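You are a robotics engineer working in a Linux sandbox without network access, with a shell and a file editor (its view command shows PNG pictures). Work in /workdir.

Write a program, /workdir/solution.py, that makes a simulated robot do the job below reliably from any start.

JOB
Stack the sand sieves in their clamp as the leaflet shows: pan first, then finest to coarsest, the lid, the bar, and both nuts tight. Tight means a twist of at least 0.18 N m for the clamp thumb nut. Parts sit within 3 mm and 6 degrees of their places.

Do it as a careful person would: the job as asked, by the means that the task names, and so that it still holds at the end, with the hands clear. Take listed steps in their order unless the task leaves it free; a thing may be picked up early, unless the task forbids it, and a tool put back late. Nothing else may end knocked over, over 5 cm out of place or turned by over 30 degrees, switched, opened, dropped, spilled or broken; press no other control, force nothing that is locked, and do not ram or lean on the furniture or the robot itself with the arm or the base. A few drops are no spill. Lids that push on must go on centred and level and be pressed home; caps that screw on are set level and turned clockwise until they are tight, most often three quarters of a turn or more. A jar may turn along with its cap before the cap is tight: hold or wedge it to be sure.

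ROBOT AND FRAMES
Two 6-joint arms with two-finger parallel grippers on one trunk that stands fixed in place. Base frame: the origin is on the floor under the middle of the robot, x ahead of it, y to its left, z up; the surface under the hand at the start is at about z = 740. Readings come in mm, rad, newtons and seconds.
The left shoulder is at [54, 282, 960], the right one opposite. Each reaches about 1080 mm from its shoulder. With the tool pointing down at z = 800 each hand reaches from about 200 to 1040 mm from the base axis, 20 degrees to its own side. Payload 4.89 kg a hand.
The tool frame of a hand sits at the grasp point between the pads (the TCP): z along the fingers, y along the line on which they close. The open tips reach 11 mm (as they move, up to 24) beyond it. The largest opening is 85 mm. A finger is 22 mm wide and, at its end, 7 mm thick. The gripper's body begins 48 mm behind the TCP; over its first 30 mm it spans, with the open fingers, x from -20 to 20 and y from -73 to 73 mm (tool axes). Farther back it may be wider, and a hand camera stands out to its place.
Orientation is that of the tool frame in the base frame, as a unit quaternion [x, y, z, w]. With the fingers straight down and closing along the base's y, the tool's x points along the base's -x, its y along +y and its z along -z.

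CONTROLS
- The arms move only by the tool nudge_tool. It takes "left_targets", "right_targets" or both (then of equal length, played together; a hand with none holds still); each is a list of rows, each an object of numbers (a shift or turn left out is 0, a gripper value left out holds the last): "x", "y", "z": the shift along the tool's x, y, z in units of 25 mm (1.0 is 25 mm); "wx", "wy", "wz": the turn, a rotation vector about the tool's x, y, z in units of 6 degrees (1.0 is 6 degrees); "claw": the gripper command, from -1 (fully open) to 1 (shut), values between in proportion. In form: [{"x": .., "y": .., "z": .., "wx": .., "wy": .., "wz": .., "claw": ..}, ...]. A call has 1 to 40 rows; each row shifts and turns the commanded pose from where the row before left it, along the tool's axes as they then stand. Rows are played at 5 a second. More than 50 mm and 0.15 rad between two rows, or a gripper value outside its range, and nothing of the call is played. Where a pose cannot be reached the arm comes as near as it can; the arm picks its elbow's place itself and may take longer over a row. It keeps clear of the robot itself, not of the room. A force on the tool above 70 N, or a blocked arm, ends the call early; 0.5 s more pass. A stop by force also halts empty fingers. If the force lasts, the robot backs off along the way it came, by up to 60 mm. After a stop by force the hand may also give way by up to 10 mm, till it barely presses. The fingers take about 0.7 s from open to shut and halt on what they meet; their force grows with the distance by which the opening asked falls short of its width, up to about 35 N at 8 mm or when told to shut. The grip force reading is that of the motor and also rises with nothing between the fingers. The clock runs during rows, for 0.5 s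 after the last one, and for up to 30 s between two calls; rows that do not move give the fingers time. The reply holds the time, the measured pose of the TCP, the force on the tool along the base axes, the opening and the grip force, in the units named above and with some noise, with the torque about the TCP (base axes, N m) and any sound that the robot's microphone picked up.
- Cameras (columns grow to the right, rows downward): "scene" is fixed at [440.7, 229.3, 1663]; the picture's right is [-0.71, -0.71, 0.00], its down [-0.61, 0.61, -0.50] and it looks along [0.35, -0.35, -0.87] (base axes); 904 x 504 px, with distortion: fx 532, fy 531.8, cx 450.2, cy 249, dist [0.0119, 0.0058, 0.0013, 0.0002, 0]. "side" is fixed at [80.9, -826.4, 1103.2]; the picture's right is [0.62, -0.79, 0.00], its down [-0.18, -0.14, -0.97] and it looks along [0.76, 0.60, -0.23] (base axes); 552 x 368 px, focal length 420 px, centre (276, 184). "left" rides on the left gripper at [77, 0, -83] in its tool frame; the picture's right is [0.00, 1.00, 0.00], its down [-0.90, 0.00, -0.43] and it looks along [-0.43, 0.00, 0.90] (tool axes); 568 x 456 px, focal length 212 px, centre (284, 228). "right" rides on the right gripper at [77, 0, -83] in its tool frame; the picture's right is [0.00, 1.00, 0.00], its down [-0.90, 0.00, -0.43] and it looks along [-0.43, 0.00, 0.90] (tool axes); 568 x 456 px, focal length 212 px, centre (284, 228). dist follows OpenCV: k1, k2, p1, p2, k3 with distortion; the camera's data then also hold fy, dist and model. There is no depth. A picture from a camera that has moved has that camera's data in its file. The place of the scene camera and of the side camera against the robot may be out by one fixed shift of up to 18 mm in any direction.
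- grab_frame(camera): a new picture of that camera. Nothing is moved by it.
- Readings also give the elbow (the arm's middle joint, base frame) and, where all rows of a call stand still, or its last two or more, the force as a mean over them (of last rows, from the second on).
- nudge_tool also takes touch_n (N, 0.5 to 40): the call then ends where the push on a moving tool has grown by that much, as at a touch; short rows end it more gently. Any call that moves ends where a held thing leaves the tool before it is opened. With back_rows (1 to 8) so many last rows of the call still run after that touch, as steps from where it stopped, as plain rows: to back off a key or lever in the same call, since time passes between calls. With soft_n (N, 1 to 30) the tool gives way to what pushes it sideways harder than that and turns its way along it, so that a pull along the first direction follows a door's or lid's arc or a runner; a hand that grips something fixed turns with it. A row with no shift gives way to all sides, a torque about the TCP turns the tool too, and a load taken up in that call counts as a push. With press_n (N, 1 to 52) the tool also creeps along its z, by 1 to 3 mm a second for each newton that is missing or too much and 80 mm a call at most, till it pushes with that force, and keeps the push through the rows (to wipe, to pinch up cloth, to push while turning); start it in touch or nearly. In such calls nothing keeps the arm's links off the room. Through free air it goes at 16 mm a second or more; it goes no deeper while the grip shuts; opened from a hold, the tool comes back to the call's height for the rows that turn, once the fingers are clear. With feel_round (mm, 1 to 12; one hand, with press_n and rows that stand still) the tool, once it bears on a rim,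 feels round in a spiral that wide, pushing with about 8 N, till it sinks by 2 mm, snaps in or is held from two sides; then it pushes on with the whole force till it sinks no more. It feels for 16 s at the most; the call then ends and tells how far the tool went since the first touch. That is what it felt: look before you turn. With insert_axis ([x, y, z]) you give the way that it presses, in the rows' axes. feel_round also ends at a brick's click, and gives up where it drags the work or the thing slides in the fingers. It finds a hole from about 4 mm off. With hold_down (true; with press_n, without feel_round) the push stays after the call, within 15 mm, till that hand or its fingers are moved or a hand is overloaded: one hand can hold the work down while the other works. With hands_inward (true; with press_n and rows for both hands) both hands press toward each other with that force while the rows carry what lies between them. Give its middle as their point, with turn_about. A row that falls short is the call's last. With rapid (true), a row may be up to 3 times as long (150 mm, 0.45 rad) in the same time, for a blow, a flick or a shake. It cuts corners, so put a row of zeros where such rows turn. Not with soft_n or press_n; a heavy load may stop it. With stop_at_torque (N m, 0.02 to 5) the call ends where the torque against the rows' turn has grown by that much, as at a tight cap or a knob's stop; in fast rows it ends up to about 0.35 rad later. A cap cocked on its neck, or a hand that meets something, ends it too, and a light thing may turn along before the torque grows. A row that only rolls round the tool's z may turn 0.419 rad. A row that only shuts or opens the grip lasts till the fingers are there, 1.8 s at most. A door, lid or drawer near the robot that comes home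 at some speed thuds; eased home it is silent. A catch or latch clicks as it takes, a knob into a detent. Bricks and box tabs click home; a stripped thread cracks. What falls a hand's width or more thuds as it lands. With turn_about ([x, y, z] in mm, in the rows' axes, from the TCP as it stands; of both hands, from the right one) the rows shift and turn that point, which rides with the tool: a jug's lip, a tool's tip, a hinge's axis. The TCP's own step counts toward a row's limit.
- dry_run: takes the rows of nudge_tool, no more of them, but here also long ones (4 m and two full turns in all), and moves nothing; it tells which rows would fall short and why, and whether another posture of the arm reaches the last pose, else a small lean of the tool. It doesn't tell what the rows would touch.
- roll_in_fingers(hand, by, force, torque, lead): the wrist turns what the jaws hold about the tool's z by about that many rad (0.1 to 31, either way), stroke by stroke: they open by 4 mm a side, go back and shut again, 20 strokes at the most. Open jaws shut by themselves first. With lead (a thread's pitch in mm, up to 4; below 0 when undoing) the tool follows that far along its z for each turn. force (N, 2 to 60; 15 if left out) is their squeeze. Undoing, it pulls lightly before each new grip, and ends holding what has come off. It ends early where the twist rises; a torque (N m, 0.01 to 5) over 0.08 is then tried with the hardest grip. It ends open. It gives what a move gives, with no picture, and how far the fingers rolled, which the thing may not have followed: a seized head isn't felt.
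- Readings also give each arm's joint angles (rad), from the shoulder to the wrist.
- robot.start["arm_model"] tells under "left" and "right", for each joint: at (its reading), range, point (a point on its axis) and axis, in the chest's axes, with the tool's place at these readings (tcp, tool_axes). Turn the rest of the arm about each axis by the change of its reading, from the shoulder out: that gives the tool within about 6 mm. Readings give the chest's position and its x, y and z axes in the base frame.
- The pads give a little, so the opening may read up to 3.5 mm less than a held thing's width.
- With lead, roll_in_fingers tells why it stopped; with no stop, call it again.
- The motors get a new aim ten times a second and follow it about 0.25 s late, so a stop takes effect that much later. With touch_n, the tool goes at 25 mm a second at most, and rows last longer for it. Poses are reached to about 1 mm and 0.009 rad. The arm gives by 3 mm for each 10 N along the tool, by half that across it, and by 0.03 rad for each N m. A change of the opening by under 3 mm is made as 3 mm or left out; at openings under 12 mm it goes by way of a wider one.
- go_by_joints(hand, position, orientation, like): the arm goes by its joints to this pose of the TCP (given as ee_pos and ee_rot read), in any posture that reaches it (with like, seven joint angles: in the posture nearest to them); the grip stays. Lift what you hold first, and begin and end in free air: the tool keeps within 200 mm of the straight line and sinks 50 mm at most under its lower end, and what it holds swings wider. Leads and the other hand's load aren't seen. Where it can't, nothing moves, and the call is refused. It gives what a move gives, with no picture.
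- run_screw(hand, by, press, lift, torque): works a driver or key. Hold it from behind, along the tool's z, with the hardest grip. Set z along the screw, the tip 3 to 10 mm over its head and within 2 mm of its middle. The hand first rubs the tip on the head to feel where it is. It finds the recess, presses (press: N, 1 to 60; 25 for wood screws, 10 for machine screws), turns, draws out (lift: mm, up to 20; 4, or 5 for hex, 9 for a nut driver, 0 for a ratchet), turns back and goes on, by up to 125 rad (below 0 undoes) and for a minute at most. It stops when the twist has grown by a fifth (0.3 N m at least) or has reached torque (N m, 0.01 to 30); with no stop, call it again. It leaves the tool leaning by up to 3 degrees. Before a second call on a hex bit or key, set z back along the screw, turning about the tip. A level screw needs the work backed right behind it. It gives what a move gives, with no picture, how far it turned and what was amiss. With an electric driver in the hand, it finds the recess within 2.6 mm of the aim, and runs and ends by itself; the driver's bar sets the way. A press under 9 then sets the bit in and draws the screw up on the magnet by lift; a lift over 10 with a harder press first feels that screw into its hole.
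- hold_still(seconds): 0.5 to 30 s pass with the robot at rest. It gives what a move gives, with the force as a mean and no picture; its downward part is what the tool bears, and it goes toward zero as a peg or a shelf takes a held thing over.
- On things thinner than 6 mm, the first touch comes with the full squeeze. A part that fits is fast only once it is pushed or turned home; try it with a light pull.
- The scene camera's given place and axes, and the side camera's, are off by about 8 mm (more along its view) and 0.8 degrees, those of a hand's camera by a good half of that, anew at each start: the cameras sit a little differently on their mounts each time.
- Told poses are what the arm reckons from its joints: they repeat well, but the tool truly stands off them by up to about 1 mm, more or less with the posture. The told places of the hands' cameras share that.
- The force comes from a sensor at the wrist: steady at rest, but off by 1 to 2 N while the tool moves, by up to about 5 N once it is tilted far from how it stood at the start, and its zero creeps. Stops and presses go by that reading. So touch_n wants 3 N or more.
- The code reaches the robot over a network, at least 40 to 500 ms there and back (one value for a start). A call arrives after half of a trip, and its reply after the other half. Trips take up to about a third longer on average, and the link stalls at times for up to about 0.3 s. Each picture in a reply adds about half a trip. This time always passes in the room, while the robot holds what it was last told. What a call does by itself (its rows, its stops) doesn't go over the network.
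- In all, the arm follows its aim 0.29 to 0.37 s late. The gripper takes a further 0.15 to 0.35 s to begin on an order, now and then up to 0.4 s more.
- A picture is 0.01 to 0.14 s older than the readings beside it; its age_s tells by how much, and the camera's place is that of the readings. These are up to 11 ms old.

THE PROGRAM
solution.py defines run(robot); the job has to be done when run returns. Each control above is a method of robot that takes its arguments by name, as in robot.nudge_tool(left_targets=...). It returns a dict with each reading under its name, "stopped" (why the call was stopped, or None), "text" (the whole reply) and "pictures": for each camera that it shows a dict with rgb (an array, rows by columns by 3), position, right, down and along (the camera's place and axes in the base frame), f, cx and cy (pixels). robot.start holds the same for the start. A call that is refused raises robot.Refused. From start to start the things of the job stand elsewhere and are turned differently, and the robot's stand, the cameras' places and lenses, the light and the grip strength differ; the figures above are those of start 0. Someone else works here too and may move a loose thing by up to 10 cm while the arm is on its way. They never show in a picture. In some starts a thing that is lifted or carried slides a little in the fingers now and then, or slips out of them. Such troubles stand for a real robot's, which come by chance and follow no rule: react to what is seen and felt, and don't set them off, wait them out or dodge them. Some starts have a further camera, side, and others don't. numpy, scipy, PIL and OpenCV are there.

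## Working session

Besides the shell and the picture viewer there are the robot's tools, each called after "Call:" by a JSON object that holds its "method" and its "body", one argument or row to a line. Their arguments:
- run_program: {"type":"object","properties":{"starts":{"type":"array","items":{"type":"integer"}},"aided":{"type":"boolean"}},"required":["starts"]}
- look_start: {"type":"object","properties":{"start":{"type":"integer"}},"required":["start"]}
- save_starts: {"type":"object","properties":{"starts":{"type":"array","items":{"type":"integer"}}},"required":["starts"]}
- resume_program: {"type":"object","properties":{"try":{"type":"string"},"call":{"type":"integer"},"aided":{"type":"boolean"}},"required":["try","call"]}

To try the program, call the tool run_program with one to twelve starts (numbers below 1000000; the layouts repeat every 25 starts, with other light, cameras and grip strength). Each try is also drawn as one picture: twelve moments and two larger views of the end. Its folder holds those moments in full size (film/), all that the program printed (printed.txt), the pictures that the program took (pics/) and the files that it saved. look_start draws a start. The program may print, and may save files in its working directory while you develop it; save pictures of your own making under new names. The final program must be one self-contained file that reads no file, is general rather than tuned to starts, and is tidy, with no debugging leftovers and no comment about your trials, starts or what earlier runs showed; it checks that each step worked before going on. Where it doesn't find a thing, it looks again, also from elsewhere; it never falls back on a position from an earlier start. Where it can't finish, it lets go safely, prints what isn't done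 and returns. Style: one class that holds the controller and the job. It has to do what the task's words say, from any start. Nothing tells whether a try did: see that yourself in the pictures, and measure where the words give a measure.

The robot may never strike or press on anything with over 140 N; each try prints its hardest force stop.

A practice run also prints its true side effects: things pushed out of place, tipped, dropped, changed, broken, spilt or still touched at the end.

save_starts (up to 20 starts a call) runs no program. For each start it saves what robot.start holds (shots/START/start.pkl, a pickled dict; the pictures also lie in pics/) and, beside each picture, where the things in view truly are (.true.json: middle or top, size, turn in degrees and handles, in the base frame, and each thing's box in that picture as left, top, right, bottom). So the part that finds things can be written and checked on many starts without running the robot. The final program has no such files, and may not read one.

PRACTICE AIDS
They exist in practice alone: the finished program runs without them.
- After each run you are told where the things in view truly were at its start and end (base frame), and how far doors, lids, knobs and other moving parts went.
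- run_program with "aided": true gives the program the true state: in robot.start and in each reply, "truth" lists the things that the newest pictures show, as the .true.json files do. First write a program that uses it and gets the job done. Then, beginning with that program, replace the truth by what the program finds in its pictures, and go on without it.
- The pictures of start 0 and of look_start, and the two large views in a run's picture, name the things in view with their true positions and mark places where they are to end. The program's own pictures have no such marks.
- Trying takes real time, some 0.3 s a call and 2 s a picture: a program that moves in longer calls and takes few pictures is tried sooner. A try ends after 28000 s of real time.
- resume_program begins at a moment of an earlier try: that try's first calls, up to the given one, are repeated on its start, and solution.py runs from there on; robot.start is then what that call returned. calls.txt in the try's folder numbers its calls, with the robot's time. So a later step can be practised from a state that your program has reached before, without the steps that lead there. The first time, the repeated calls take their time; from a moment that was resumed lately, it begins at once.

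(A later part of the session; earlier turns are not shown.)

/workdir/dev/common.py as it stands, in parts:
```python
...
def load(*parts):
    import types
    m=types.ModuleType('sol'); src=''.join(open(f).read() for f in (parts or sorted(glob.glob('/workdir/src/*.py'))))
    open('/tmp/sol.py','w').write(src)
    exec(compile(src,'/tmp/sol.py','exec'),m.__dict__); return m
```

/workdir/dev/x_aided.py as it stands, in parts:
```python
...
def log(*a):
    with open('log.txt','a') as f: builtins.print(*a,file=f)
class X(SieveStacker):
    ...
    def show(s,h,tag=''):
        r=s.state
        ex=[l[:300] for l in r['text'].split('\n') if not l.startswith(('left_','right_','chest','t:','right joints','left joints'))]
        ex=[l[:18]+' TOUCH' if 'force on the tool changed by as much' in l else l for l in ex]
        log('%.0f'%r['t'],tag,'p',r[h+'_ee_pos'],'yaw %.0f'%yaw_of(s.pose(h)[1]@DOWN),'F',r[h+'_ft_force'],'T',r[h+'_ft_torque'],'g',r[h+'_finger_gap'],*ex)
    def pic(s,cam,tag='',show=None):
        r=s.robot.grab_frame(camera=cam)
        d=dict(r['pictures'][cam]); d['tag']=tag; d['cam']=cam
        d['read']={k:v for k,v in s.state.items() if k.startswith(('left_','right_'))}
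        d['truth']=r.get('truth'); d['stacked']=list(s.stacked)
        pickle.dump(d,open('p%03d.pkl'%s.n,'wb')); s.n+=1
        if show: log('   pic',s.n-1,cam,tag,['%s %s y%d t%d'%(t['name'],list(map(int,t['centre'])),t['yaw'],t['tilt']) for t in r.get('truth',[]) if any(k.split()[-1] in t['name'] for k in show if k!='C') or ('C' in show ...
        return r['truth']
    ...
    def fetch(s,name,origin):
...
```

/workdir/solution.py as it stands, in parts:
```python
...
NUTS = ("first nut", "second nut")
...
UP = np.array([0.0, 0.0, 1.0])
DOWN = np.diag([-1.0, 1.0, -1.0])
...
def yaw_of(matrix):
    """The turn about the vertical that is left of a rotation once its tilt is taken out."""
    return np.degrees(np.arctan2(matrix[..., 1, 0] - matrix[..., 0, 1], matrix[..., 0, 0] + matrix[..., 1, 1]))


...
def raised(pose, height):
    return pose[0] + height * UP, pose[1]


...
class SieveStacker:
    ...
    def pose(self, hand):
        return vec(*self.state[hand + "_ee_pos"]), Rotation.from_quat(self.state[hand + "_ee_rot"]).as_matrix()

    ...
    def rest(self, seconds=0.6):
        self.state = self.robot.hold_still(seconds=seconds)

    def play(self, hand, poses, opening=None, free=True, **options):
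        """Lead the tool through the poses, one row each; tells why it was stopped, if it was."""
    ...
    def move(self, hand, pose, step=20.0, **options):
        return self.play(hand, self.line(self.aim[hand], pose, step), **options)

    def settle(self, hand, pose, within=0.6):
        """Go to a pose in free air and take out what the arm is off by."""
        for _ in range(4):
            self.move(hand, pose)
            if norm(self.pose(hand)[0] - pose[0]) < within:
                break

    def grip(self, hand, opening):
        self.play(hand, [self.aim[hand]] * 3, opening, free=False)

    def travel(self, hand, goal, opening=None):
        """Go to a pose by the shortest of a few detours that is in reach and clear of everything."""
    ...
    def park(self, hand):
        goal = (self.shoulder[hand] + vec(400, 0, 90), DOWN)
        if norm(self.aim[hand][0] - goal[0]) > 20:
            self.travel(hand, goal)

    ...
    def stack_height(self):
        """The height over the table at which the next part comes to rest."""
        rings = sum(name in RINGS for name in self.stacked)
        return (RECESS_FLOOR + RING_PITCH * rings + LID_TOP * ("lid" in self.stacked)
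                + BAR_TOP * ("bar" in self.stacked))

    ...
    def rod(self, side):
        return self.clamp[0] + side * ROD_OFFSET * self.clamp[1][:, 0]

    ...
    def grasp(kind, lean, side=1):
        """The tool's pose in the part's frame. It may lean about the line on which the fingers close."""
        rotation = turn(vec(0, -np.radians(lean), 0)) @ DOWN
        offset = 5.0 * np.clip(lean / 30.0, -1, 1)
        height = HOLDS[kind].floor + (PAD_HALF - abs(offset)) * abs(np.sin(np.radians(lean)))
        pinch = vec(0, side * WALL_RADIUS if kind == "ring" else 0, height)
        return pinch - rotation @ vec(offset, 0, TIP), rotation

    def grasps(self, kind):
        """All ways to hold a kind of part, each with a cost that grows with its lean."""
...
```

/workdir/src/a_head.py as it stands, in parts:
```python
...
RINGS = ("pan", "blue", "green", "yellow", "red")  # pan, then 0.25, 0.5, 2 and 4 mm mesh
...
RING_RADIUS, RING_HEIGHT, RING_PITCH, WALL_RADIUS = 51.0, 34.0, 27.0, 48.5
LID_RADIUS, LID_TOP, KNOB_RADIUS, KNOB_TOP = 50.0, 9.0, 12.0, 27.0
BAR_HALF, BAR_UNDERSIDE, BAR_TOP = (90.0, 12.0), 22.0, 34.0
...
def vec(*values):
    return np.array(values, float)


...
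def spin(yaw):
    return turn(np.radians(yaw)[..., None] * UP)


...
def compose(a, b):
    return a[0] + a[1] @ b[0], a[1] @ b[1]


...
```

Call:
{"method": "run_program", "body": {
  "starts": [3,7],
  "aided": true
}}

```text
start 3: the program ran to its end; ended at 308 s after 183 calls; force stops 0; side effects: sieve nut1 is still touched; picture: runs/010_start3/film.png
truly, at the start (base frame, mm): sieve clamp middle [765.0, -236.0, 841.0], turned -98.0 degrees; catch pan middle [692.0, -456.0, 757.0], turned -74.0 degrees; blue sieve middle [832.0, -29.0, 757.0], turned -63.0 degrees; green sieve middle [717.0, -628.0, 757.0], turned 14.0 degrees; yellow sieve middle [694.0, 243.0, 757.0], turned -85.0 degrees; red sieve middle [872.0, -564.0, 757.0], turned -135.0 degrees; sieve lid middle [678.0, 52.0, 753.0], turned -78.0 degrees; clamp bar middle [637.0, -186.0, 757.0], turned 101.0 degrees; clamp thumb nut middle [819.0, 99.0, 747.0], turned -1.0 degrees; clamp thumb nut middle [921.0, -398.0, 747.0], turned 60.0 degrees
truly, at the end (base frame, mm): sieve clamp middle [765.0, -236.0, 841.0], turned -98.0 degrees; catch pan middle [765.0, -236.0, 769.0], turned 24.0 degrees; blue sieve middle [765.0, -236.0, 796.0], turned -63.0 degrees; green sieve middle [765.0, -236.0, 823.0], turned 122.0 degrees; yellow sieve middle [766.0, -236.0, 850.0], turned -5.0 degrees; red sieve middle [875.0, -557.0, 757.0], turned -136.0 degrees; sieve lid middle [766.0, -237.0, 873.0], turned -76.0 degrees; clamp bar middle [765.0, -236.0, 887.0], turned -98.0 degrees; clamp thumb nut middle [819.0, 99.0, 747.0], turned -1.0 degrees; clamp thumb nut middle [775.0, -162.0, 954.0], turned 110.0 degrees; sieve leaflet middle [1108.0, -328.0, 873.0], turned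 -88.0 degrees

start 7: the program ran to its end; ended at 262 s after 189 calls; force stops 0; side effects: sieve nut1 is still touched; picture: runs/010_start7/film.png
truly, at the start (base frame, mm): sieve clamp middle [887.0, -148.0, 841.0], turned 2.0 degrees; catch pan middle [721.0, -322.0, 757.0], turned 99.0 degrees; blue sieve middle [999.0, 85.0, 757.0], turned -83.0 degrees; green sieve middle [745.0, -529.0, 757.0], turned -157.0 degrees; yellow sieve middle [838.0, 250.0, 757.0], turned 122.0 degrees; red sieve middle [941.0, -329.0, 757.0], turned -94.0 degrees; sieve lid middle [752.0, 8.0, 753.0], turned 87.0 degrees; clamp bar middle [697.0, -154.0, 757.0], turned -122.0 degrees; clamp thumb nut middle [874.0, 18.0, 747.0], turned -159.0 degrees; clamp thumb nut middle [895.0, -585.0, 747.0], turned 130.0 degrees
truly, at the end (base frame, mm): sieve clamp middle [887.0, -148.0, 841.0], turned 2.0 degrees; catch pan middle [887.0, -148.0, 769.0], turned 110.0 degrees; blue sieve middle [887.0, -147.0, 796.0], turned -109.0 degrees; green sieve middle [887.0, -148.0, 823.0], turned -118.0 degrees; yellow sieve middle [887.0, -148.0, 850.0], turned 22.0 degrees; red sieve middle [888.0, -149.0, 877.0], turned -99.0 degrees; sieve lid middle [887.0, -148.0, 900.0], turned 82.0 degrees; clamp bar middle [888.0, -149.0, 914.0], turned -179.0 degrees; clamp thumb nut middle [874.0, 18.0, 747.0], turned -159.0 degrees; clamp thumb nut middle [962.0, -146.0, 954.0], turned -154.0 degrees; sieve leaflet middle [1160.0, -264.0, 873.0], turned -86.0 degrees
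```

```bash
cd /workdir; for s in 3 7; do grep -hv '^ok\|lifted\|pic.*down\|gripped' runs/010_start$s/log.txt | sed 's/T \[[^]]*\]//'| cut -c1-190 | tail -17; tail -1 runs/010_start$s/calls.txt; done
```

```text
206 down (want 899.0) p [734.3, -198.0, 892.7] yaw 40 F [-0.6, -0.1, 0.6]  g 0.0
   pic 49 right after red ['sieve clamp [765, -236, 841] y-98 t0', 'red sieve [875, -557, 757] y-136 t0']
PLAN lid right 0 30.0 30.0 None
   pic 55 right hover lid ['sieve lid [765, -236, 915] y-78 t0']
240 down (want 923.0) p [764.5, -236.1, 916.5] yaw 30 F [0.1, -0.1, -0.2]  g 24.0
   pic 57 right after lid ['sieve clamp [765, -236, 841] y-98 t0', 'sieve lid [766, -237, 873] y-76 t0']
PLAN bar right 0 281.0 81.99999999999999 None
   pic 63 right hover bar ['clamp bar [765, -237, 953] y-98 t0']
279 down (want 942.0) p [765.4, -235.7, 947.5] yaw 82 F [-0.2, 1.0, -1.1]  g 24.0 stopped in row 37  TOUCH
   pic 65 right after bar ['sieve clamp [765, -236, 841] y-98 t0', 'clamp bar [765, -236, 887] y-98 t0']
PLAN second nut right 0 0.0 50.0 None
None
   pic 73 right hover nut ['sieve clamp [765, -236, 841] y-98 t0', 'clamp thumb nut [819, 99, 747] y-1 t0', 'clamp thumb nut [775, -162, 954] y110 t0']
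308  p [775.0, -161.9, 973.6] yaw 50 F [-0.3, 0.1, -0.6]  g 27.9
(array([ 775.43798257, -161.72989484,  956.5       ]), array([[-0.64278761, -0.76604444,  0.        ],
       [-0.76604444,  0.64278761,  0.        ],
       [ 0.        ,  0.        , -1.        ]]))
183 308.0 s grab_frame
176 down (want 899.0) p [870.9, -193.9, 899.4] yaw -20 F [0.2, 0.5, 0.4]  g 2.9 stopped in row 17  TOUCH
   pic 48 right after red ['sieve clamp [887, -148, 841] y2 t0', 'red sieve [888, -149, 877] y-99 t0']
PLAN lid right 10 15.0 10.0 None
   pic 54 right hover lid ['sieve lid [886, -148, 914] y82 t0']
203 down (want 924.5) p [884.5, -148.4, 925.1] yaw 10 F [-0.3, 0.1, 0.8]  g 23.9 stopped in row 17  TOUCH
   pic 56 right after lid ['sieve clamp [887, -148, 841] y2 t0', 'sieve lid [887, -148, 900] y82 t0']
PLAN bar right 10 58.0 2.0 None
   pic 62 right hover bar ['clamp bar [887, -148, 953] y-178 t0']
235 down (want 943.5) p [883.9, -147.8, 952.6] yaw 2 F [-0.3, 0.2, -0.2]  g 23.9 stopped in row 34  TOUCH
   pic 64 right after bar ['sieve clamp [887, -148, 841] y2 t0', 'clamp bar [888, -149, 914] y-179 t0']
PLAN second nut right 20 -15.0 60.0 None
None
   pic 72 right hover nut ['sieve clamp [887, -148, 841] y2 t0', 'clamp thumb nut [874, 18, 747] y-159 t0', 'clamp thumb nut [962, -146, 954] y-154 t0']
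262  p [959.6, -149.8, 975.7] yaw 60 F [-0.2, 0.2, 0.1]  g 27.9
(array([ 959.41622467, -149.77863399,  958.81484448]), array([[-0.46984631, -0.8660254 ,  0.17101007],
       [-0.81379768,  0.5       ,  0.29619813],
       [-0.34202014,  0.        , -0.93969262]]))
189 262.3 s grab_frame
```

```bash
cd /workdir; grep -A5 'PLAN red' runs/010_start3/log.txt | cut -c1-220; sed -i 's/50.0, 9.0, 12.0, 27.0/50.0, 10.0, 12.0, 27.0/' src/a_head.py
cat src/*.py dev/x_aided.py > solution.py; cat >> solution.py <<'E'
def run(robot):
    st=pickle.load(open('/workdir/shots/7/start.pkl','rb')); st.update(robot.hold_still(seconds=.5))
    s=X(Record(start=st)); s.robot=robot; h='right'
    s.clamp=(vec(887,-148,740),spin(2.)); s.stacked=list(RINGS)+['lid','bar']
    G=s.grasp('nut',20); o=s.rod(1)
    at=lambda z,yaw:compose((vec(o[0],o[1],z),spin(float(yaw))),G)
    s.settle(h,at(946,60)); s.move(h,at(931,60),.5,touch_n=4); s.show(h,'down'); s.pic(h,'down',['nut','C'])
    z=s.pose(h)[0][2]-G[0][2]; log('nut bottom',z)
    z-=1.5
    for k in range(12):
        for a in (60,15):
            r=s.play(h,[at(z,y) for y in np.linspace(a,a-45,10)[1:]],free=False,stop_at_torque=0.25); s.show(h,'turn'); 
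            if r: break
        s.rest(); s.show(h,'still')
        s.pic(h,'turn',['nut','C'])
        s.grip(h,38); s.show(h,'open'); s.pic(h,'open',['nut'])
        if r: break
        s.play(h,[at(z+1.5,y) for y in np.linspace(-30,60,14)[1:]]); z-=.3
        s.grip(h,0); s.show(h,'regrip')
E
```

```text
PLAN red right 0 -15.0 40.0 None
ok
189 gripped p [884.2, -517.0, 779.2] yaw -15 F [-0.1, 0.1, 0.6] T [-0.01, -0.08, 0.01] g 3.5
192 lifted p [884.7, -517.3, 848.8] yaw -15 F [0.1, 0.1, -0.4] T [-0.03, 0.01, -0.02] g 0.0
   pic 45 right lifted red ['red sieve [875, -557, 757] y-136 t0']
ok
```

Call:
{"method": "resume_program", "body": {
  "try": "010_start7",
  "call": 189,
  "aided": true
}}

```text
start 7: the program ran to its end; ended at 436 s after 101 calls; force stops 0; side effects: sieve nut1 is still touched; picture: runs/011_start7/film.png
truly, at the start (base frame, mm): sieve clamp middle [887.0, -148.0, 841.0], turned 2.0 degrees; catch pan middle [721.0, -322.0, 757.0], turned 99.0 degrees; blue sieve middle [999.0, 85.0, 757.0], turned -83.0 degrees; green sieve middle [745.0, -529.0, 757.0], turned -157.0 degrees; yellow sieve middle [838.0, 250.0, 757.0], turned 122.0 degrees; red sieve middle [941.0, -329.0, 757.0], turned -94.0 degrees; sieve lid middle [752.0, 8.0, 753.0], turned 87.0 degrees; clamp bar middle [697.0, -154.0, 757.0], turned -122.0 degrees; clamp thumb nut middle [874.0, 18.0, 747.0], turned -159.0 degrees; clamp thumb nut middle [895.0, -585.0, 747.0], turned 130.0 degrees
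truly, at the end (base frame, mm): sieve clamp middle [887.0, -148.0, 841.0], turned 2.0 degrees; catch pan middle [887.0, -148.0, 769.0], turned 110.0 degrees; blue sieve middle [887.0, -147.0, 796.0], turned -109.0 degrees; green sieve middle [888.0, -148.0, 823.0], turned -118.0 degrees; yellow sieve middle [888.0, -148.0, 850.0], turned 22.0 degrees; red sieve middle [888.0, -149.0, 877.0], turned -99.0 degrees; sieve lid middle [887.0, -148.0, 900.0], turned 82.0 degrees; clamp bar middle [888.0, -149.0, 914.0], turned -179.0 degrees; clamp thumb nut middle [874.0, 18.0, 747.0], turned -159.0 degrees; clamp thumb nut middle [961.0, -146.0, 941.0], turned -165.0 degrees; sieve leaflet middle [1160.0, -264.0, 873.0], turned -86.0 degrees
```

```bash
cd /workdir; sed "s/'clamp thumb nut \[874, 18, 747\] y-159 t0', //; s/clamp thumb //" runs/011*/log.txt | cut -c1-250 | head -60
```

```text
269 down p [958.5, -149.9, 965.7] yaw 60 F [-0.6, 0.2, -0.1] T [-0.1, -0.01, -0.04] g 27.6 stopped in row 17  TOUCH
   pic 0 right down ['sieve clamp [887, -148, 841] y2 t0', 'nut [961, -146, 944] y-157 t0']
nut bottom 936.8851555245559
272 turn p [956.6, -147.3, 965.6] yaw 15 F [-4.5, -1.5, 1.6] T [-0.2, 0.1, 0.02] g 27.6
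275 turn p [957.1, -143.9, 965.6] yaw -30 F [-5.0, -1.8, 1.8] T [-0.01, 0.06, 0.02] g 27.6
276 still p [957.1, -143.9, 965.6] yaw -30 F [-4.9, -1.3, 1.6] T [-0.04, 0.08, -0.01] g 27.6
   pic 1 right turn ['sieve clamp [887, -148, 841] y2 t0', 'nut [961, -146, 944] y113 t0']
278 open p [957.1, -143.9, 965.6] yaw -30 F [-1.0, 0.1, 0.5] T [-0.01, -0.09, 0.0] g 37.6
   pic 2 right open ['nut [961, -146, 944] y113 t0']
283 regrip p [958.8, -149.7, 965.8] yaw 60 F [-2.3, 2.0, 0.7] T [-0.08, 0.08, 0.0] g 27.6
286 turn p [957.0, -147.2, 965.4] yaw 15 F [-4.8, 1.2, 3.9] T [-0.15, 0.05, 0.0] g 27.6
288 turn p [957.3, -143.9, 965.3] yaw -30 F [-0.5, 0.7, 4.4] T [0.01, -0.03, 0.04] g 27.6
290 still p [957.3, -143.9, 965.3] yaw -30 F [0.1, 1.1, 3.9] T [0.0, 0.04, 0.03] g 27.6
   pic 3 right turn ['sieve clamp [887, -148, 841] y2 t0', 'nut [961, -146, 943] y21 t0']
292 open p [957.3, -144.1, 963.2] yaw -30 F [-1.4, 0.4, 1.0] T [-0.03, -0.13, 0.01] g 38.4
   pic 4 right open ['nut [961, -146, 943] y21 t0']
297 regrip p [958.3, -150.7, 966.1] yaw 60 F [-2.7, 1.9, 0.9] T [-0.02, -0.06, -0.02] g 27.6
300 turn p [956.2, -147.4, 965.6] yaw 15 F [-4.5, 1.2, 3.6] T [0.01, 0.1, 0.03] g 27.2
302 turn p [956.9, -143.7, 965.7] yaw -30 F [-5.2, 1.5, 2.8] T [0.04, -0.04, 0.05] g 27.2
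303 still p [956.9, -143.7, 965.7] yaw -30 F [-4.8, 2.1, 2.8] T [0.0, -0.03, 0.03] g 27.2
   pic 5 right turn ['sieve clamp [887, -148, 841] y2 t0', 'nut [961, -146, 943] y-72 t0']
306 open p [956.9, -143.7, 965.7] yaw -30 F [-1.3, 0.2, 0.4] T [-0.03, -0.14, 0.0] g 38.4
   pic 6 right open ['nut [961, -146, 943] y-72 t0']
311 regrip p [958.3, -150.5, 965.2] yaw 60 F [-1.3, 1.3, 0.6] T [-0.02, 0.01, 0.0] g 27.2
314 turn p [956.0, -147.4, 965.1] yaw 15 F [-4.4, 1.6, 3.7] T [-0.06, 0.01, -0.01] g 27.2
316 turn p [956.6, -143.5, 964.8] yaw -30 F [-4.7, 1.1, 1.8] T [0.07, -0.03, 0.03] g 27.2
317 still p [956.6, -143.5, 964.8] yaw -30 F [-4.2, 1.6, 1.4] T [0.06, 0.03, 0.03] g 27.2
   pic 7 right turn ['sieve clamp [887, -148, 841] y2 t0', 'nut [961, -146, 943] y-163 t0']
320 open p [956.6, -143.5, 964.9] yaw -30 F [-0.8, 0.0, 0.4] T [0.0, -0.06, 0.0] g 38.4
   pic 8 right open ['nut [961, -146, 943] y-163 t0']
325 regrip p [958.3, -150.8, 964.6] yaw 60 F [-1.5, 1.2, 0.4] T [0.03, 0.04, 0.01] g 27.2
327 turn p [955.8, -147.7, 964.5] yaw 15 F [-6.4, -0.9, 3.5] T [0.03, 0.1, 0.01] g 27.2
330 turn p [956.3, -143.5, 964.2] yaw -30 F [-6.2, 1.5, 1.8] T [0.02, -0.03, 0.01] g 27.2
331 still p [956.3, -143.5, 964.2] yaw -30 F [-5.1, 1.8, 1.4] T [0.04, 0.01, 0.01] g 27.2
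   pic 9 right turn ['sieve clamp [887, -148, 841] y2 t0', 'nut [961, -146, 943] y106 t0']
333 open p [956.3, -143.5, 964.2] yaw -30 F [-1.0, 0.2, 0.2] T [-0.02, -0.11, -0.01] g 38.4
   pic 10 right open ['nut [961, -146, 943] y106 t0']
339 regrip p [958.4, -150.5, 964.7] yaw 60 F [-1.7, 1.4, 0.4] T [-0.06, -0.04, -0.06] g 27.2
341 turn p [956.2, -147.5, 964.6] yaw 15 F [-4.6, 1.5, 4.0] T [-0.07, 0.03, -0.01] g 27.2
344 turn p [957.0, -143.8, 964.6] yaw -30 F [-5.1, 1.0, 3.1] T [0.06, 0.0, 0.04] g 27.2
345 still p [957.0, -143.8, 964.6] yaw -30 F [-4.4, 1.3, 2.7] T [0.04, -0.01, 0.03] g 27.2
   pic 11 right turn ['sieve clamp [887, -148, 841] y2 t0', 'nut [961, -146, 942] y15 t0']
347 open p [957.0, -143.8, 964.6] yaw -30 F [-0.7, 0.0, 0.3] T [0.0, -0.05, 0.01] g 38.0
   pic 12 right open ['nut [961, -146, 942] y15 t0']
353 regrip p [958.6, -150.7, 964.1] yaw 60 F [-1.1, 1.0, 0.9] T [-0.09, -0.04, -0.04] g 27.2
355 turn p [956.1, -147.6, 963.9] yaw 15 F [-3.6, 0.6, 4.6] T [0.03, 0.05, 0.03] g 27.2
358 turn p [956.6, -143.7, 964.0] yaw -30 F [-3.7, 1.0, 2.5] T [0.03, 0.05, 0.0] g 27.2
359 still p [956.6, -143.7, 964.0] yaw -30 F [-3.7, 1.3, 3.0] T [0.03, 0.03, 0.01] g 27.2
   pic 13 right turn ['sieve clamp [887, -148, 841] y2 t0', 'nut [961, -146, 942] y-74 t0']
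361 open p [956.6, -143.7, 964.0] yaw -30 F [-0.5, 0.0, 0.6] T [0.03, -0.03, -0.01] g 38.0
   pic 14 right open ['nut [961, -146, 942] y-74 t0']
366 regrip p [958.2, -151.2, 964.0] yaw 60 F [0.0, 0.4, 0.8] T [-0.04, 0.08, -0.01] g 26.8
369 turn p [955.9, -147.4, 963.8] yaw 15 F [-8.1, -1.9, 4.1] T [-0.1, 0.15, -0.03] g 26.8
372 turn p [956.5, -143.1, 963.6] yaw -30 F [-8.7, -1.7, 3.9] T [0.1, 0.13, 0.03] g 26.8
373 still p [956.5, -143.1, 963.6] yaw -30 F [-8.5, -1.5, 3.4] T [0.07, 0.11, 0.02] g 26.8
   pic 15 right turn ['sieve clamp [887, -148, 841] y2 t0', 'nut [961, -146, 942] y-165 t0']
375 open p [956.4, -143.2, 963.6] yaw -30 F [-0.8, -0.3, 0.3] T [0.04, -0.07, 0.03] g 38.0
   pic 16 right open ['nut [961, -146, 942] y-165 t0']
381 regrip p [959.0, -150.1, 963.0] yaw 60 F [-0.5, 0.2, 0.7] T [-0.02, 0.02, -0.02] g 26.8
383 turn p [956.8, -147.6, 962.9] yaw 15 F [-4.3, 0.9, 4.3] T [-0.04, 0.04, 0.02] g 26.8
```

```bash
cd /workdir; tail -2 runs/011_start7/calls.txt
cat src/*.py dev/x_aided.py > solution.py; cat >> solution.py <<'E'
def run(robot):
    st=pickle.load(open('/workdir/shots/7/start.pkl','rb')); st.update(robot.hold_still(seconds=.5))
    s=X(Record(start=st)); s.robot=robot; h='right'
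    s.clamp=(vec(887,-148,740),spin(2.)); s.stacked=list(RINGS)+['lid','bar']
    G=s.grasp('nut',20); o=vec(961,-145.5,0)
    at=lambda z,yaw:compose((vec(o[0],o[1],z),spin(float(yaw))),G)
    s.settle(h,at(946,70)); s.move(h,at(931,70),.5,touch_n=4); s.show(h,'down'); s.pic(h,'down',['nut','C'])
    z=s.pose(h)[0][2]-G[0][2]; log('nut bottom',z)
    z-=1
    for k in range(24):
        r=s.play(h,[at(z,y) for y in np.linspace(70,-50,19)[1:]],free=False,stop_at_torque=0.12); s.show(h,'turn'); 
        s.pic(h,'turn',['nut'])
        if r: break
        s.grip(h,38)
        s.play(h,[at(z,y) for y in np.linspace(-50,70,17)[1:]]); z-=.3
        s.grip(h,0)
    s.rest(1); s.show(h,'still')
    s.grip(h,38); y0=yaw_of(s.aim[h][1]@DOWN)
    s.play(h,[at(931,y) for y in np.linspace(y0,50,17)[1:]]); s.settle(h,at(931,50)); s.rest(1); s.show(h,'open')
    s.grip(h,0); s.rest(1); s.show(h,'shut')
    for y in range(46,-14,-4):
        s.play(h,[at(931,y+2),at(931,y)],free=False); s.rest(1); s.show(h,'step'); s.pic(h,'turn',['nut','C'])
    s.grip(h,38); s.rest(1); s.show(h,'open');s.pic(h,'turn',['nut','C'])
    for i in range(4): s.rest(1); s.show(h,'open')
E
```

```text
289 434.2 s nudge_tool
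290 436.0 s nudge_tool
```

Call:
{"method": "resume_program", "body": {
  "try": "010_start7",
  "call": 189,
  "aided": true
}}

```text
start 7: the program ran to its end; ended at 345 s after 68 calls; force stops 0; side effects: none; picture: runs/012_start7/film.png
truly, at the start (base frame, mm): sieve clamp middle [887.0, -148.0, 841.0], turned 2.0 degrees; catch pan middle [721.0, -322.0, 757.0], turned 99.0 degrees; blue sieve middle [999.0, 85.0, 757.0], turned -83.0 degrees; green sieve middle [745.0, -529.0, 757.0], turned -157.0 degrees; yellow sieve middle [838.0, 250.0, 757.0], turned 122.0 degrees; red sieve middle [941.0, -329.0, 757.0], turned -94.0 degrees; sieve lid middle [752.0, 8.0, 753.0], turned 87.0 degrees; clamp bar middle [697.0, -154.0, 757.0], turned -122.0 degrees; clamp thumb nut middle [874.0, 18.0, 747.0], turned -159.0 degrees; clamp thumb nut middle [895.0, -585.0, 747.0], turned 130.0 degrees
truly, at the end (base frame, mm): sieve clamp middle [887.0, -148.0, 841.0], turned 2.0 degrees; catch pan middle [887.0, -148.0, 769.0], turned 110.0 degrees; blue sieve middle [887.0, -147.0, 796.0], turned -109.0 degrees; green sieve middle [887.0, -148.0, 823.0], turned -118.0 degrees; yellow sieve middle [887.0, -148.0, 850.0], turned 22.0 degrees; red sieve middle [887.0, -148.0, 877.0], turned -99.0 degrees; sieve lid middle [887.0, -148.0, 900.0], turned 82.0 degrees; clamp bar middle [887.0, -148.0, 914.0], turned -179.0 degrees; clamp thumb nut middle [874.0, 18.0, 747.0], turned -159.0 degrees; clamp thumb nut middle [961.0, -146.0, 943.0], turned 39.0 degrees; sieve leaflet middle [1160.0, -264.0, 873.0], turned -86.0 degrees
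```

```bash
cd /workdir; sed "s/'clamp thumb nut \[874, 18, 747\] y-159 t0', //; s/clamp thumb //; s/ p \[[^]]*\]//; s/.*pic.* right turn//" runs/012*/log.txt | cut -c1-250 | tail -46 | paste - - 
```

```text
272 down yaw 70 F [0.7, 0.1, 0.0] T [-0.17, -0.01, -0.01] g 27.9 stopped in row 18  TOUCH	   pic 0 right down ['sieve clamp [887, -148, 841] y2 t0', 'nut [961, -146, 944] y-145 t0']
nut bottom 936.8851555245559	277 turn yaw -43 F [11.7, 4.9, 3.3] T [-0.16, -0.18, 0.08] g 27.6 right hand out of reach, approached as far as the arm can: row 18 (row 18: joint 3 at its end (1 is at the shoulder); short by 2.0 mm and 0.087 rad)
 ['nut [961, -146, 943] y101 t0']	278 still yaw -43 F [11.1, 4.2, 2.9] T [-0.12, -0.15, 0.06] g 27.6
287 open yaw 50 F [-0.2, 0.6, 0.3] T [-0.1, -0.03, -0.05] g 37.6	291 shut yaw 50 F [0.2, -0.3, 0.4] T [0.0, -0.02, -0.03] g 27.6
294 step yaw 46 F [0.0, 0.4, 0.8] T [-0.06, 0.03, -0.01] g 27.6	 ['sieve clamp [887, -148, 841] y2 t0', 'nut [961, -146, 943] y97 t0']
297 step yaw 42 F [-0.2, 1.0, 1.1] T [-0.14, 0.03, -0.05] g 27.6	 ['sieve clamp [887, -148, 841] y2 t0', 'nut [961, -146, 943] y93 t0']
300 step yaw 38 F [2.7, -0.1, 0.4] T [-0.04, -0.04, -0.03] g 27.6	 ['sieve clamp [887, -148, 841] y2 t0', 'nut [961, -146, 943] y89 t0']
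302 step yaw 34 F [3.0, -0.1, 0.8] T [0.01, 0.01, 0.01] g 27.6	 ['sieve clamp [887, -148, 841] y2 t0', 'nut [961, -146, 943] y85 t0']
305 step yaw 30 F [3.5, 1.3, 1.2] T [-0.11, 0.0, -0.03] g 27.6	 ['sieve clamp [887, -148, 841] y2 t0', 'nut [961, -146, 943] y81 t0']
308 step yaw 26 F [2.8, 1.0, 0.5] T [-0.1, -0.06, -0.03] g 27.6	 ['sieve clamp [887, -148, 841] y2 t0', 'nut [961, -146, 943] y77 t0']
311 step yaw 22 F [3.6, -0.2, 0.9] T [-0.05, -0.02, 0.0] g 27.6	 ['sieve clamp [887, -148, 841] y2 t0', 'nut [961, -146, 943] y73 t0']
314 step yaw 18 F [2.7, 0.3, 0.6] T [-0.19, -0.1, -0.04] g 27.6	 ['sieve clamp [887, -148, 841] y2 t0', 'nut [961, -146, 943] y68 t0']
317 step yaw 14 F [3.1, 0.6, 0.8] T [-0.07, 0.02, -0.02] g 27.6	 ['sieve clamp [887, -148, 841] y2 t0', 'nut [961, -146, 943] y64 t0']
320 step yaw 10 F [1.7, -1.8, 0.6] T [-0.04, -0.1, -0.02] g 27.2	 ['sieve clamp [887, -148, 841] y2 t0', 'nut [961, -146, 943] y60 t0']
323 step yaw 6 F [1.8, -2.9, 0.8] T [0.06, -0.01, -0.02] g 27.2	 ['sieve clamp [887, -148, 841] y2 t0', 'nut [961, -146, 943] y55 t0']
326 step yaw 2 F [1.1, -2.9, 0.3] T [0.02, -0.06, 0.0] g 27.2	 ['sieve clamp [887, -148, 841] y2 t0', 'nut [961, -146, 943] y51 t0']
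328 step yaw -2 F [1.9, -2.4, 0.6] T [0.02, -0.01, -0.01] g 27.2	 ['sieve clamp [887, -148, 841] y2 t0', 'nut [961, -146, 943] y47 t0']
331 step yaw -6 F [1.7, -1.8, 0.8] T [-0.03, 0.0, -0.02] g 27.2	 ['sieve clamp [887, -148, 841] y2 t0', 'nut [961, -146, 943] y43 t0']
334 step yaw -10 F [2.2, -2.5, 0.6] T [-0.07, -0.02, 0.0] g 27.2	 ['sieve clamp [887, -148, 841] y2 t0', 'nut [961, -146, 943] y39 t0']
338 open yaw -10 F [-0.5, 0.1, 0.4] T [-0.02, -0.04, -0.02] g 38.4	 ['sieve clamp [887, -148, 841] y2 t0', 'nut [961, -146, 943] y39 t0']
340 open yaw -10 F [-0.9, -0.1, 0.5] T [0.01, -0.08, -0.01] g 38.4	341 open yaw -10 F [-0.5, 0.3, 0.2] T [-0.04, -0.05, -0.03] g 38.4
343 open yaw -10 F [-0.6, 0.0, 0.3] T [0.0, -0.06, -0.01] g 38.4	344 open yaw -10 F [-0.9, 0.1, 0.4] T [-0.02, -0.09, -0.01] g 38.4
```

```bash
cd /workdir; sed -i 's/np.linspace(70,-50,19)/np.linspace(80,-30,17)/; s/np.linspace(-50,70,17)/np.linspace(-30,80,16)/; s/at(946,70)/at(946,80)/; s/at(931,70)/at(931,80)/' solution.py
```

```text
(no output)
```

Call:
{"method": "resume_program", "body": {
  "try": "010_start7",
  "call": 189,
  "aided": true
}}

```text
start 7: the program ran to its end; ended at 623 s after 186 calls; force stops 0; side effects: none; picture: runs/013_start7/film.png
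truly, at the start (base frame, mm): sieve clamp middle [887.0, -148.0, 841.0], turned 2.0 degrees; catch pan middle [721.0, -322.0, 757.0], turned 99.0 degrees; blue sieve middle [999.0, 85.0, 757.0], turned -83.0 degrees; green sieve middle [745.0, -529.0, 757.0], turned -157.0 degrees; yellow sieve middle [838.0, 250.0, 757.0], turned 122.0 degrees; red sieve middle [941.0, -329.0, 757.0], turned -94.0 degrees; sieve lid middle [752.0, 8.0, 753.0], turned 87.0 degrees; clamp bar middle [697.0, -154.0, 757.0], turned -122.0 degrees; clamp thumb nut middle [874.0, 18.0, 747.0], turned -159.0 degrees; clamp thumb nut middle [895.0, -585.0, 747.0], turned 130.0 degrees
truly, at the end (base frame, mm): sieve clamp middle [887.0, -148.0, 841.0], turned 2.0 degrees; catch pan middle [886.0, -148.0, 769.0], turned 110.0 degrees; blue sieve middle [887.0, -147.0, 796.0], turned -109.0 degrees; green sieve middle [887.0, -148.0, 823.0], turned -118.0 degrees; yellow sieve middle [887.0, -148.0, 850.0], turned 22.0 degrees; red sieve middle [887.0, -148.0, 877.0], turned -99.0 degrees; sieve lid middle [886.0, -148.0, 900.0], turned 82.0 degrees; clamp bar middle [887.0, -148.0, 916.0], turned -178.0 degrees; clamp thumb nut middle [874.0, 18.0, 747.0], turned -159.0 degrees; clamp thumb nut middle [961.0, -146.0, 937.0], turned 146.0 degrees; sieve leaflet middle [1160.0, -264.0, 873.0], turned -86.0 degrees
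```

```bash
cd /workdir; sed "s/'clamp thumb nut \[874, 18, 747\] y-159 t0', //; s/clamp thumb //; s/ p \[[^]]*\]//; s/.*pic.* right turn//; s/'sieve clamp \[887, -148, 841\] y2 t0', //" runs/013*/log.txt | cut -c1-250 | tail -52 | paste - - 
```

```text
 ['nut [961, -146, 939] y120 t0']	489 turn yaw -30 F [0.7, 0.6, 0.7] T [-0.03, -0.03, 0.01] g 27.2
 ['nut [961, -146, 939] y15 t0']	501 turn yaw -30 F [2.3, -1.8, 0.7] T [0.06, -0.06, 0.05] g 27.9
 ['nut [961, -146, 938] y-94 t0']	513 turn yaw -30 F [0.1, 1.2, 0.6] T [0.04, -0.04, 0.02] g 27.2
 ['nut [961, -146, 938] y163 t0']	524 turn yaw -30 F [-0.1, 1.4, 0.5] T [0.03, -0.08, 0.02] g 27.6
 ['nut [961, -146, 938] y52 t0']	535 turn yaw -30 F [1.8, -0.5, 0.6] T [0.15, -0.17, 0.03] g 27.2
 ['nut [961, -146, 937] y-46 t0']	548 turn yaw -30 F [3.9, 0.8, 1.0] T [-0.04, -0.05, 0.04] g 27.9
 ['nut [961, -146, 937] y-155 t0']	557 still yaw 76 F [9.8, -0.3, 1.2] T [-0.02, -0.13, -0.06] g 27.6
566 open yaw 50 F [-0.4, 0.4, 0.8] T [-0.08, -0.04, -0.04] g 38.4	569 shut yaw 50 F [-1.3, 1.1, 0.9] T [0.0, 0.01, -0.02] g 27.6
572 step yaw 46 F [-0.3, -0.2, 1.0] T [0.0, 0.01, 0.01] g 27.6	 ['nut [961, -146, 937] y-159 t0']
575 step yaw 42 F [-0.6, -0.1, 1.4] T [-0.02, -0.02, 0.0] g 27.6	 ['nut [961, -146, 937] y-163 t0']
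578 step yaw 38 F [-0.5, 0.4, 0.8] T [-0.05, 0.0, -0.04] g 27.6	 ['nut [961, -146, 937] y-167 t0']
581 step yaw 34 F [-0.9, 0.4, 1.1] T [-0.2, -0.04, -0.03] g 27.6	 ['nut [961, -146, 937] y-171 t0']
584 step yaw 30 F [-0.8, 0.7, 0.9] T [-0.16, -0.06, -0.07] g 27.6	 ['nut [961, -146, 937] y-175 t0']
587 step yaw 26 F [0.0, 0.5, 1.1] T [-0.07, 0.06, -0.02] g 27.6	 ['nut [961, -146, 937] y-179 t0']
590 step yaw 22 F [-0.3, 0.0, 1.3] T [-0.03, 0.03, -0.02] g 27.6	 ['nut [961, -146, 937] y177 t0']
592 step yaw 18 F [-0.5, -0.2, 0.8] T [0.05, 0.0, 0.0] g 27.6	 ['nut [961, -146, 937] y174 t0']
595 step yaw 14 F [-0.2, 0.5, 1.1] T [-0.03, 0.02, -0.03] g 27.6	 ['nut [961, -146, 937] y169 t0']
598 step yaw 10 F [0.2, 0.0, 0.8] T [-0.02, 0.06, -0.01] g 27.6	 ['nut [961, -146, 937] y165 t0']
601 step yaw 6 F [-0.9, 0.4, 1.0] T [-0.08, -0.07, -0.02] g 27.6	 ['nut [961, -146, 937] y162 t0']
604 step yaw 2 F [-0.7, 0.0, 1.0] T [0.03, -0.02, 0.0] g 27.6	 ['nut [961, -146, 937] y157 t0']
607 step yaw -2 F [-0.3, 0.5, 0.8] T [-0.15, -0.01, -0.01] g 27.6	 ['nut [961, -146, 937] y154 t0']
610 step yaw -6 F [-0.6, -0.4, 1.2] T [0.03, 0.01, 0.02] g 27.6	 ['nut [961, -146, 937] y150 t0']
613 step yaw -10 F [-1.9, -3.4, 0.8] T [0.08, 0.0, 0.0] g 27.6	 ['nut [961, -146, 937] y146 t0']
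616 open yaw -10 F [-0.6, 0.0, 0.9] T [0.01, -0.04, 0.0] g 37.6	 ['nut [961, -146, 937] y146 t0']
618 open yaw -10 F [-1.1, 0.0, 1.1] T [0.0, -0.08, 0.0] g 37.6	620 open yaw -10 F [-0.3, 0.0, 1.0] T [0.01, 0.02, 0.0] g 37.6
621 open yaw -10 F [-0.6, 0.1, 1.0] T [-0.01, -0.01, -0.01] g 37.6	623 open yaw -10 F [-0.4, -0.1, 1.1] T [0.02, 0.01, 0.01] g 37.6
```

```bash
cd /workdir; grep -c ' turn p' runs/013_start7/log.txt; grep ' turn p' runs/013_start7/log.txt | sed -n 18p | cut -c1-20; awk '$2>474 && $2<484' runs/013_start7/calls.txt
cat src/*.py dev/x_aided.py > solution.py; cat >> solution.py <<'E'
def run(robot):
    st=pickle.load(open('/workdir/shots/7/start.pkl','rb')); st.update(robot.hold_still(seconds=.5))
    s=X(Record(start=st)); s.robot=robot; h='right'; s.edge=640
    s.clamp=(vec(887,-148,740),spin(1.8)); s.stacked=list(RINGS)+['lid','bar',NUTS[0]]
    s.grip(h,38); s.move(h,raised(s.aim[h],30))
    s.parts[NUTS[1]]=(vec(874,18,740),spin(0.))
    p=s.fetch(NUTS[1],lambda:s.rod(-1)+s.stack_height()*UP)
    G=p.grasp; o=s.rod(-1)+(1,0,0)
    at=lambda z,yaw:compose((vec(o[0],o[1],z),spin(float(yaw))),G)
    log(s.travel(h,at(975,110)))
    for dx in (4,3,2.2,1.5,0):
        P=at(946,110); P=(P[0]+(0,dx,0),P[1])
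        s.settle(h,P,.4); s.move(h,raised(P,-12),.5,touch_n=4); s.show(h,'down'); s.pic(h,'down',['nut','C'])
        z=s.pose(h)[0][2]-G[0][2]; log('nut bottom',z)
        if dx: s.move(h,P)
    z-=1
    for k in range(16):
        r=s.play(h,[at(z,y) for y in np.linspace(110,-70,25)[1:]],free=False,stop_at_torque=0.12); s.show(h,'turn'); 
        s.pic(h,'turn',['nut','bar'])
        if r: break
        s.grip(h,38)
        s.play(h,[at(z,y) for y in np.linspace(-70,110,23)[1:]]); z-=.45
        s.grip(h,0)
    s.rest(1); s.show(h,'still')
    s.grip(h,38); y0=yaw_of(s.aim[h][1]@DOWN)
    s.play(h,[at(931,y) for y in np.linspace(y0,50,17)[1:]]); s.settle(h,at(931,50)); s.rest(1); s.show(h,'open')
    s.grip(h,0); s.rest(1); s.show(h,'shut')
    for y in range(46,-14,-4):
        s.play(h,[at(931,y+2),at(931,y)],free=False); s.show(h,'step'); s.pic(h,'turn',['nut','C'])
    s.grip(h,38); s.rest(1); s.show(h,'open');s.pic(h,'turn',['nut','C'])
    s.move(h,raised(s.aim[h],30)); s.park(h)
E
```

```text
24
478 turn p [955.7, -
282 477.6 s nudge_tool
283 477.7 s grab_frame
284 479.5 s nudge_tool
285 483.2 s nudge_tool
```

Call:
{"method": "resume_program", "body": {
  "try": "013_start7",
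  "call": 284,
  "aided": true
}}

```text
start 7: the program ran to its end; ended at 643 s after 108 calls; force stops 0; side effects: sieve nut0 is still touched; picture: runs/014_start7/film.png
truly, at the start (base frame, mm): sieve clamp middle [887.0, -148.0, 841.0], turned 2.0 degrees; catch pan middle [721.0, -322.0, 757.0], turned 99.0 degrees; blue sieve middle [999.0, 85.0, 757.0], turned -83.0 degrees; green sieve middle [745.0, -529.0, 757.0], turned -157.0 degrees; yellow sieve middle [838.0, 250.0, 757.0], turned 122.0 degrees; red sieve middle [941.0, -329.0, 757.0], turned -94.0 degrees; sieve lid middle [752.0, 8.0, 753.0], turned 87.0 degrees; clamp bar middle [697.0, -154.0, 757.0], turned -122.0 degrees; clamp thumb nut middle [874.0, 18.0, 747.0], turned -159.0 degrees; clamp thumb nut middle [895.0, -585.0, 747.0], turned 130.0 degrees
truly, at the end (base frame, mm): sieve clamp middle [887.0, -148.0, 841.0], turned 2.0 degrees; catch pan middle [887.0, -148.0, 769.0], turned 110.0 degrees; blue sieve middle [887.0, -147.0, 796.0], turned -109.0 degrees; green sieve middle [887.0, -148.0, 823.0], turned -118.0 degrees; yellow sieve middle [887.0, -148.0, 850.0], turned 22.0 degrees; red sieve middle [887.0, -148.0, 877.0], turned -99.0 degrees; sieve lid middle [887.0, -148.0, 900.0], turned 82.0 degrees; clamp bar middle [887.0, -148.0, 914.0], turned -179.0 degrees; clamp thumb nut middle [874.0, 18.0, 816.0], turned -158.0 degrees; clamp thumb nut middle [961.0, -146.0, 939.0], turned 120.0 degrees; sieve leaflet middle [1160.0, -264.0, 873.0], turned -86.0 degrees
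```

```bash
cd /workdir; sed "s/clamp thumb //g; s/ p \[[^]]*\]//; s/.*pic.* right turn//; s/'sieve clamp \[887, -148, 841\] y2 t0', //; s/, 'nut \[961[^']*'//" runs/014*/log.txt | cut -c1-230 | grep -v '^ok\|^None' 
```

```text
PLAN second nut left 30 -15.0 10.0 None
496 gripped yaw -15 F [0.1, 0.2, 2.1] T [-0.01, 0.15, -0.04] g 27.6
499 lifted yaw -15 F [0.0, 0.6, 0.3] T [-0.04, 0.04, -0.04] g 27.6
   pic 3 left lifted second nut ['nut [874, 19, 816] y-159 t0']
514 down yaw 110 F [0.7, -0.6, 1.4] T [0.02, 0.02, 0.04] g 37.6
   pic 4 right down ['nut [874, 19, 816] y-158 t0']
nut bottom 935.3153903091735
524 down yaw 110 F [1.0, -0.1, 0.5] T [-0.02, 0.09, 0.07] g 37.6
   pic 5 right down ['nut [874, 19, 816] y-158 t0']
nut bottom 934.7153903091735
534 down yaw 110 F [0.8, 0.0, 1.1] T [-0.07, 0.04, 0.04] g 37.6
   pic 6 right down ['nut [874, 19, 816] y-158 t0']
nut bottom 935.2153903091735
545 down yaw 110 F [0.7, -0.6, 0.9] T [0.03, 0.04, 0.05] g 37.6
   pic 7 right down ['nut [874, 19, 816] y-158 t0']
nut bottom 934.7153903091735
553 down yaw 110 F [0.9, -0.3, 0.5] T [0.02, 0.05, 0.07] g 37.6
   pic 8 right down ['nut [874, 19, 816] y-158 t0']
nut bottom 934.5153903091734
559 turn yaw -70 F [-0.9, -0.2, 0.5] T [0.04, -0.07, 0.07] g 37.6
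 ['clamp bar [887, -148, 914] y-179 t0', 'nut [874, 18, 816] y-158 t0']
573 turn yaw -70 F [-2.0, 2.3, 5.8] T [0.08, -0.09, 0.07] g 0.0
 ['clamp bar [887, -148, 914] y-179 t0', 'nut [874, 19, 816] y-158 t0']
588 turn yaw -70 F [-3.2, 1.0, 7.8] T [0.09, -0.07, 0.09] g 0.0
 ['clamp bar [888, -148, 914] y-179 t0', 'nut [874, 19, 816] y-158 t0']
599 turn yaw 95 F [0.4, -0.3, 2.0] T [-0.12, 0.04, 0.03] g 0.0 stopped in row 3 (right hand): the held thing left the tool; the commanded pose is now the measured one
 ['clamp bar [887, -148, 914] y-179 t0', 'nut [874, 19, 816] y-158 t0']
601 still yaw 95 F [0.3, 0.0, 0.8] T [-0.04, 0.02, 0.0] g 0.0
612 open yaw 50 F [-0.6, 0.0, 1.1] T [-0.06, -0.01, -0.05] g 38.0
615 shut yaw 50 F [-2.4, 1.7, 1.7] T [-0.06, 0.1, -0.03] g 5.5
616 step yaw 46 F [0.1, 1.3, 3.3] T [-0.11, 0.05, -0.01] g 5.1
 ['nut [874, 19, 816] y-158 t0']
618 step yaw 42 F [0.1, 1.2, 3.9] T [-0.09, 0.01, 0.04] g 5.5
 ['nut [874, 19, 816] y-158 t0']
619 step yaw 38 F [-0.5, 0.9, 2.0] T [-0.03, 0.05, 0.04] g 5.5
 ['nut [874, 19, 816] y-158 t0']
620 step yaw 34 F [-0.4, -0.3, 1.7] T [-0.16, 0.08, -0.02] g 5.5
 ['nut [874, 19, 816] y-158 t0']
622 step yaw 30 F [-0.7, 0.7, 1.1] T [-0.05, 0.02, -0.01] g 5.5
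 ['nut [874, 19, 816] y-158 t0']
623 step yaw 26 F [-0.2, 0.5, 1.3] T [-0.08, 0.11, -0.03] g 5.5
 ['nut [874, 19, 816] y-158 t0']
624 step yaw 22 F [-0.8, 0.3, 1.6] T [-0.06, 0.03, -0.08] g 5.5
 ['nut [874, 19, 816] y-158 t0']
625 step yaw 18 F [-1.7, -2.2, 1.5] T [-0.04, 0.12, 0.0] g 5.1
 ['nut [874, 19, 816] y-158 t0']
627 step yaw 14 F [-0.7, -0.5, 1.4] T [-0.07, 0.01, 0.03] g 5.5
 ['nut [874, 19, 816] y-158 t0']
628 step yaw 10 F [-0.7, 0.3, 1.1] T [0.0, 0.06, 0.06] g 5.5
 ['nut [874, 19, 816] y-158 t0']
629 step yaw 6 F [-0.7, -0.3, 1.9] T [0.03, 0.01, 0.06] g 5.5
 ['nut [874, 19, 816] y-158 t0']
631 step yaw 2 F [-0.7, -0.1, 1.5] T [0.01, 0.0, 0.04] g 5.5
 ['nut [874, 19, 816] y-158 t0']
632 step yaw -1 F [-1.4, -2.5, 1.6] T [-0.1, 0.12, -0.03] g 5.5
 ['nut [874, 18, 816] y-158 t0']
633 step yaw -6 F [-0.5, -0.9, 0.9] T [0.01, -0.05, -0.01] g 5.5
 ['nut [874, 19, 816] y-158 t0']
635 step yaw -10 F [-2.2, -2.5, 1.3] T [-0.06, 0.06, -0.04] g 5.5
 ['nut [874, 19, 816] y-158 t0']
638 open yaw -10 F [-0.6, 0.2, 1.3] T [0.0, 0.03, -0.03] g 38.0
 ['nut [874, 19, 816] y-158 t0']
```

```bash
cd /workdir; python3 - <<'E'
s=open('solution.py').read()
s=s.replace("    p=s.fetch(NUTS[1]","""    sc=s.stack_costs
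    s.stack_costs=lambda hh,n,o:(sc(hh,n,o)[0],sc(hh,n,o)[1]+(100 if hh=='left' else 0)+np.array([g.lean!=0 for g in s.grasps('nut')])[:,None]*50)
    p=s.fetch(NUTS[1]""")
open('solution.py','w').write(s)
E
```

```text
(no output)
```

Call:
{"method": "resume_program", "body": {
  "try": "013_start7",
  "call": 284,
  "aided": true
}}

```text
start 7: the program ran to its end; ended at 791 s after 170 calls; force stops 0; side effects: none; picture: runs/015_start7/film.png
truly, at the start (base frame, mm): sieve clamp middle [887.0, -148.0, 841.0], turned 2.0 degrees; catch pan middle [721.0, -322.0, 757.0], turned 99.0 degrees; blue sieve middle [999.0, 85.0, 757.0], turned -83.0 degrees; green sieve middle [745.0, -529.0, 757.0], turned -157.0 degrees; yellow sieve middle [838.0, 250.0, 757.0], turned 122.0 degrees; red sieve middle [941.0, -329.0, 757.0], turned -94.0 degrees; sieve lid middle [752.0, 8.0, 753.0], turned 87.0 degrees; clamp bar middle [697.0, -154.0, 757.0], turned -122.0 degrees; clamp thumb nut middle [874.0, 18.0, 747.0], turned -159.0 degrees; clamp thumb nut middle [895.0, -585.0, 747.0], turned 130.0 degrees
truly, at the end (base frame, mm): sieve clamp middle [887.0, -148.0, 841.0], turned 2.0 degrees; catch pan middle [887.0, -148.0, 769.0], turned 110.0 degrees; blue sieve middle [887.0, -147.0, 796.0], turned -109.0 degrees; green sieve middle [887.0, -148.0, 823.0], turned -118.0 degrees; yellow sieve middle [887.0, -148.0, 850.0], turned 22.0 degrees; red sieve middle [887.0, -149.0, 877.0], turned -99.0 degrees; sieve lid middle [886.0, -148.0, 900.0], turned 82.0 degrees; clamp bar middle [887.0, -148.0, 914.0], turned -178.0 degrees; clamp thumb nut middle [813.0, -150.0, 937.0], turned 126.0 degrees; clamp thumb nut middle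 [961.0, -146.0, 939.0], turned 121.0 degrees
```

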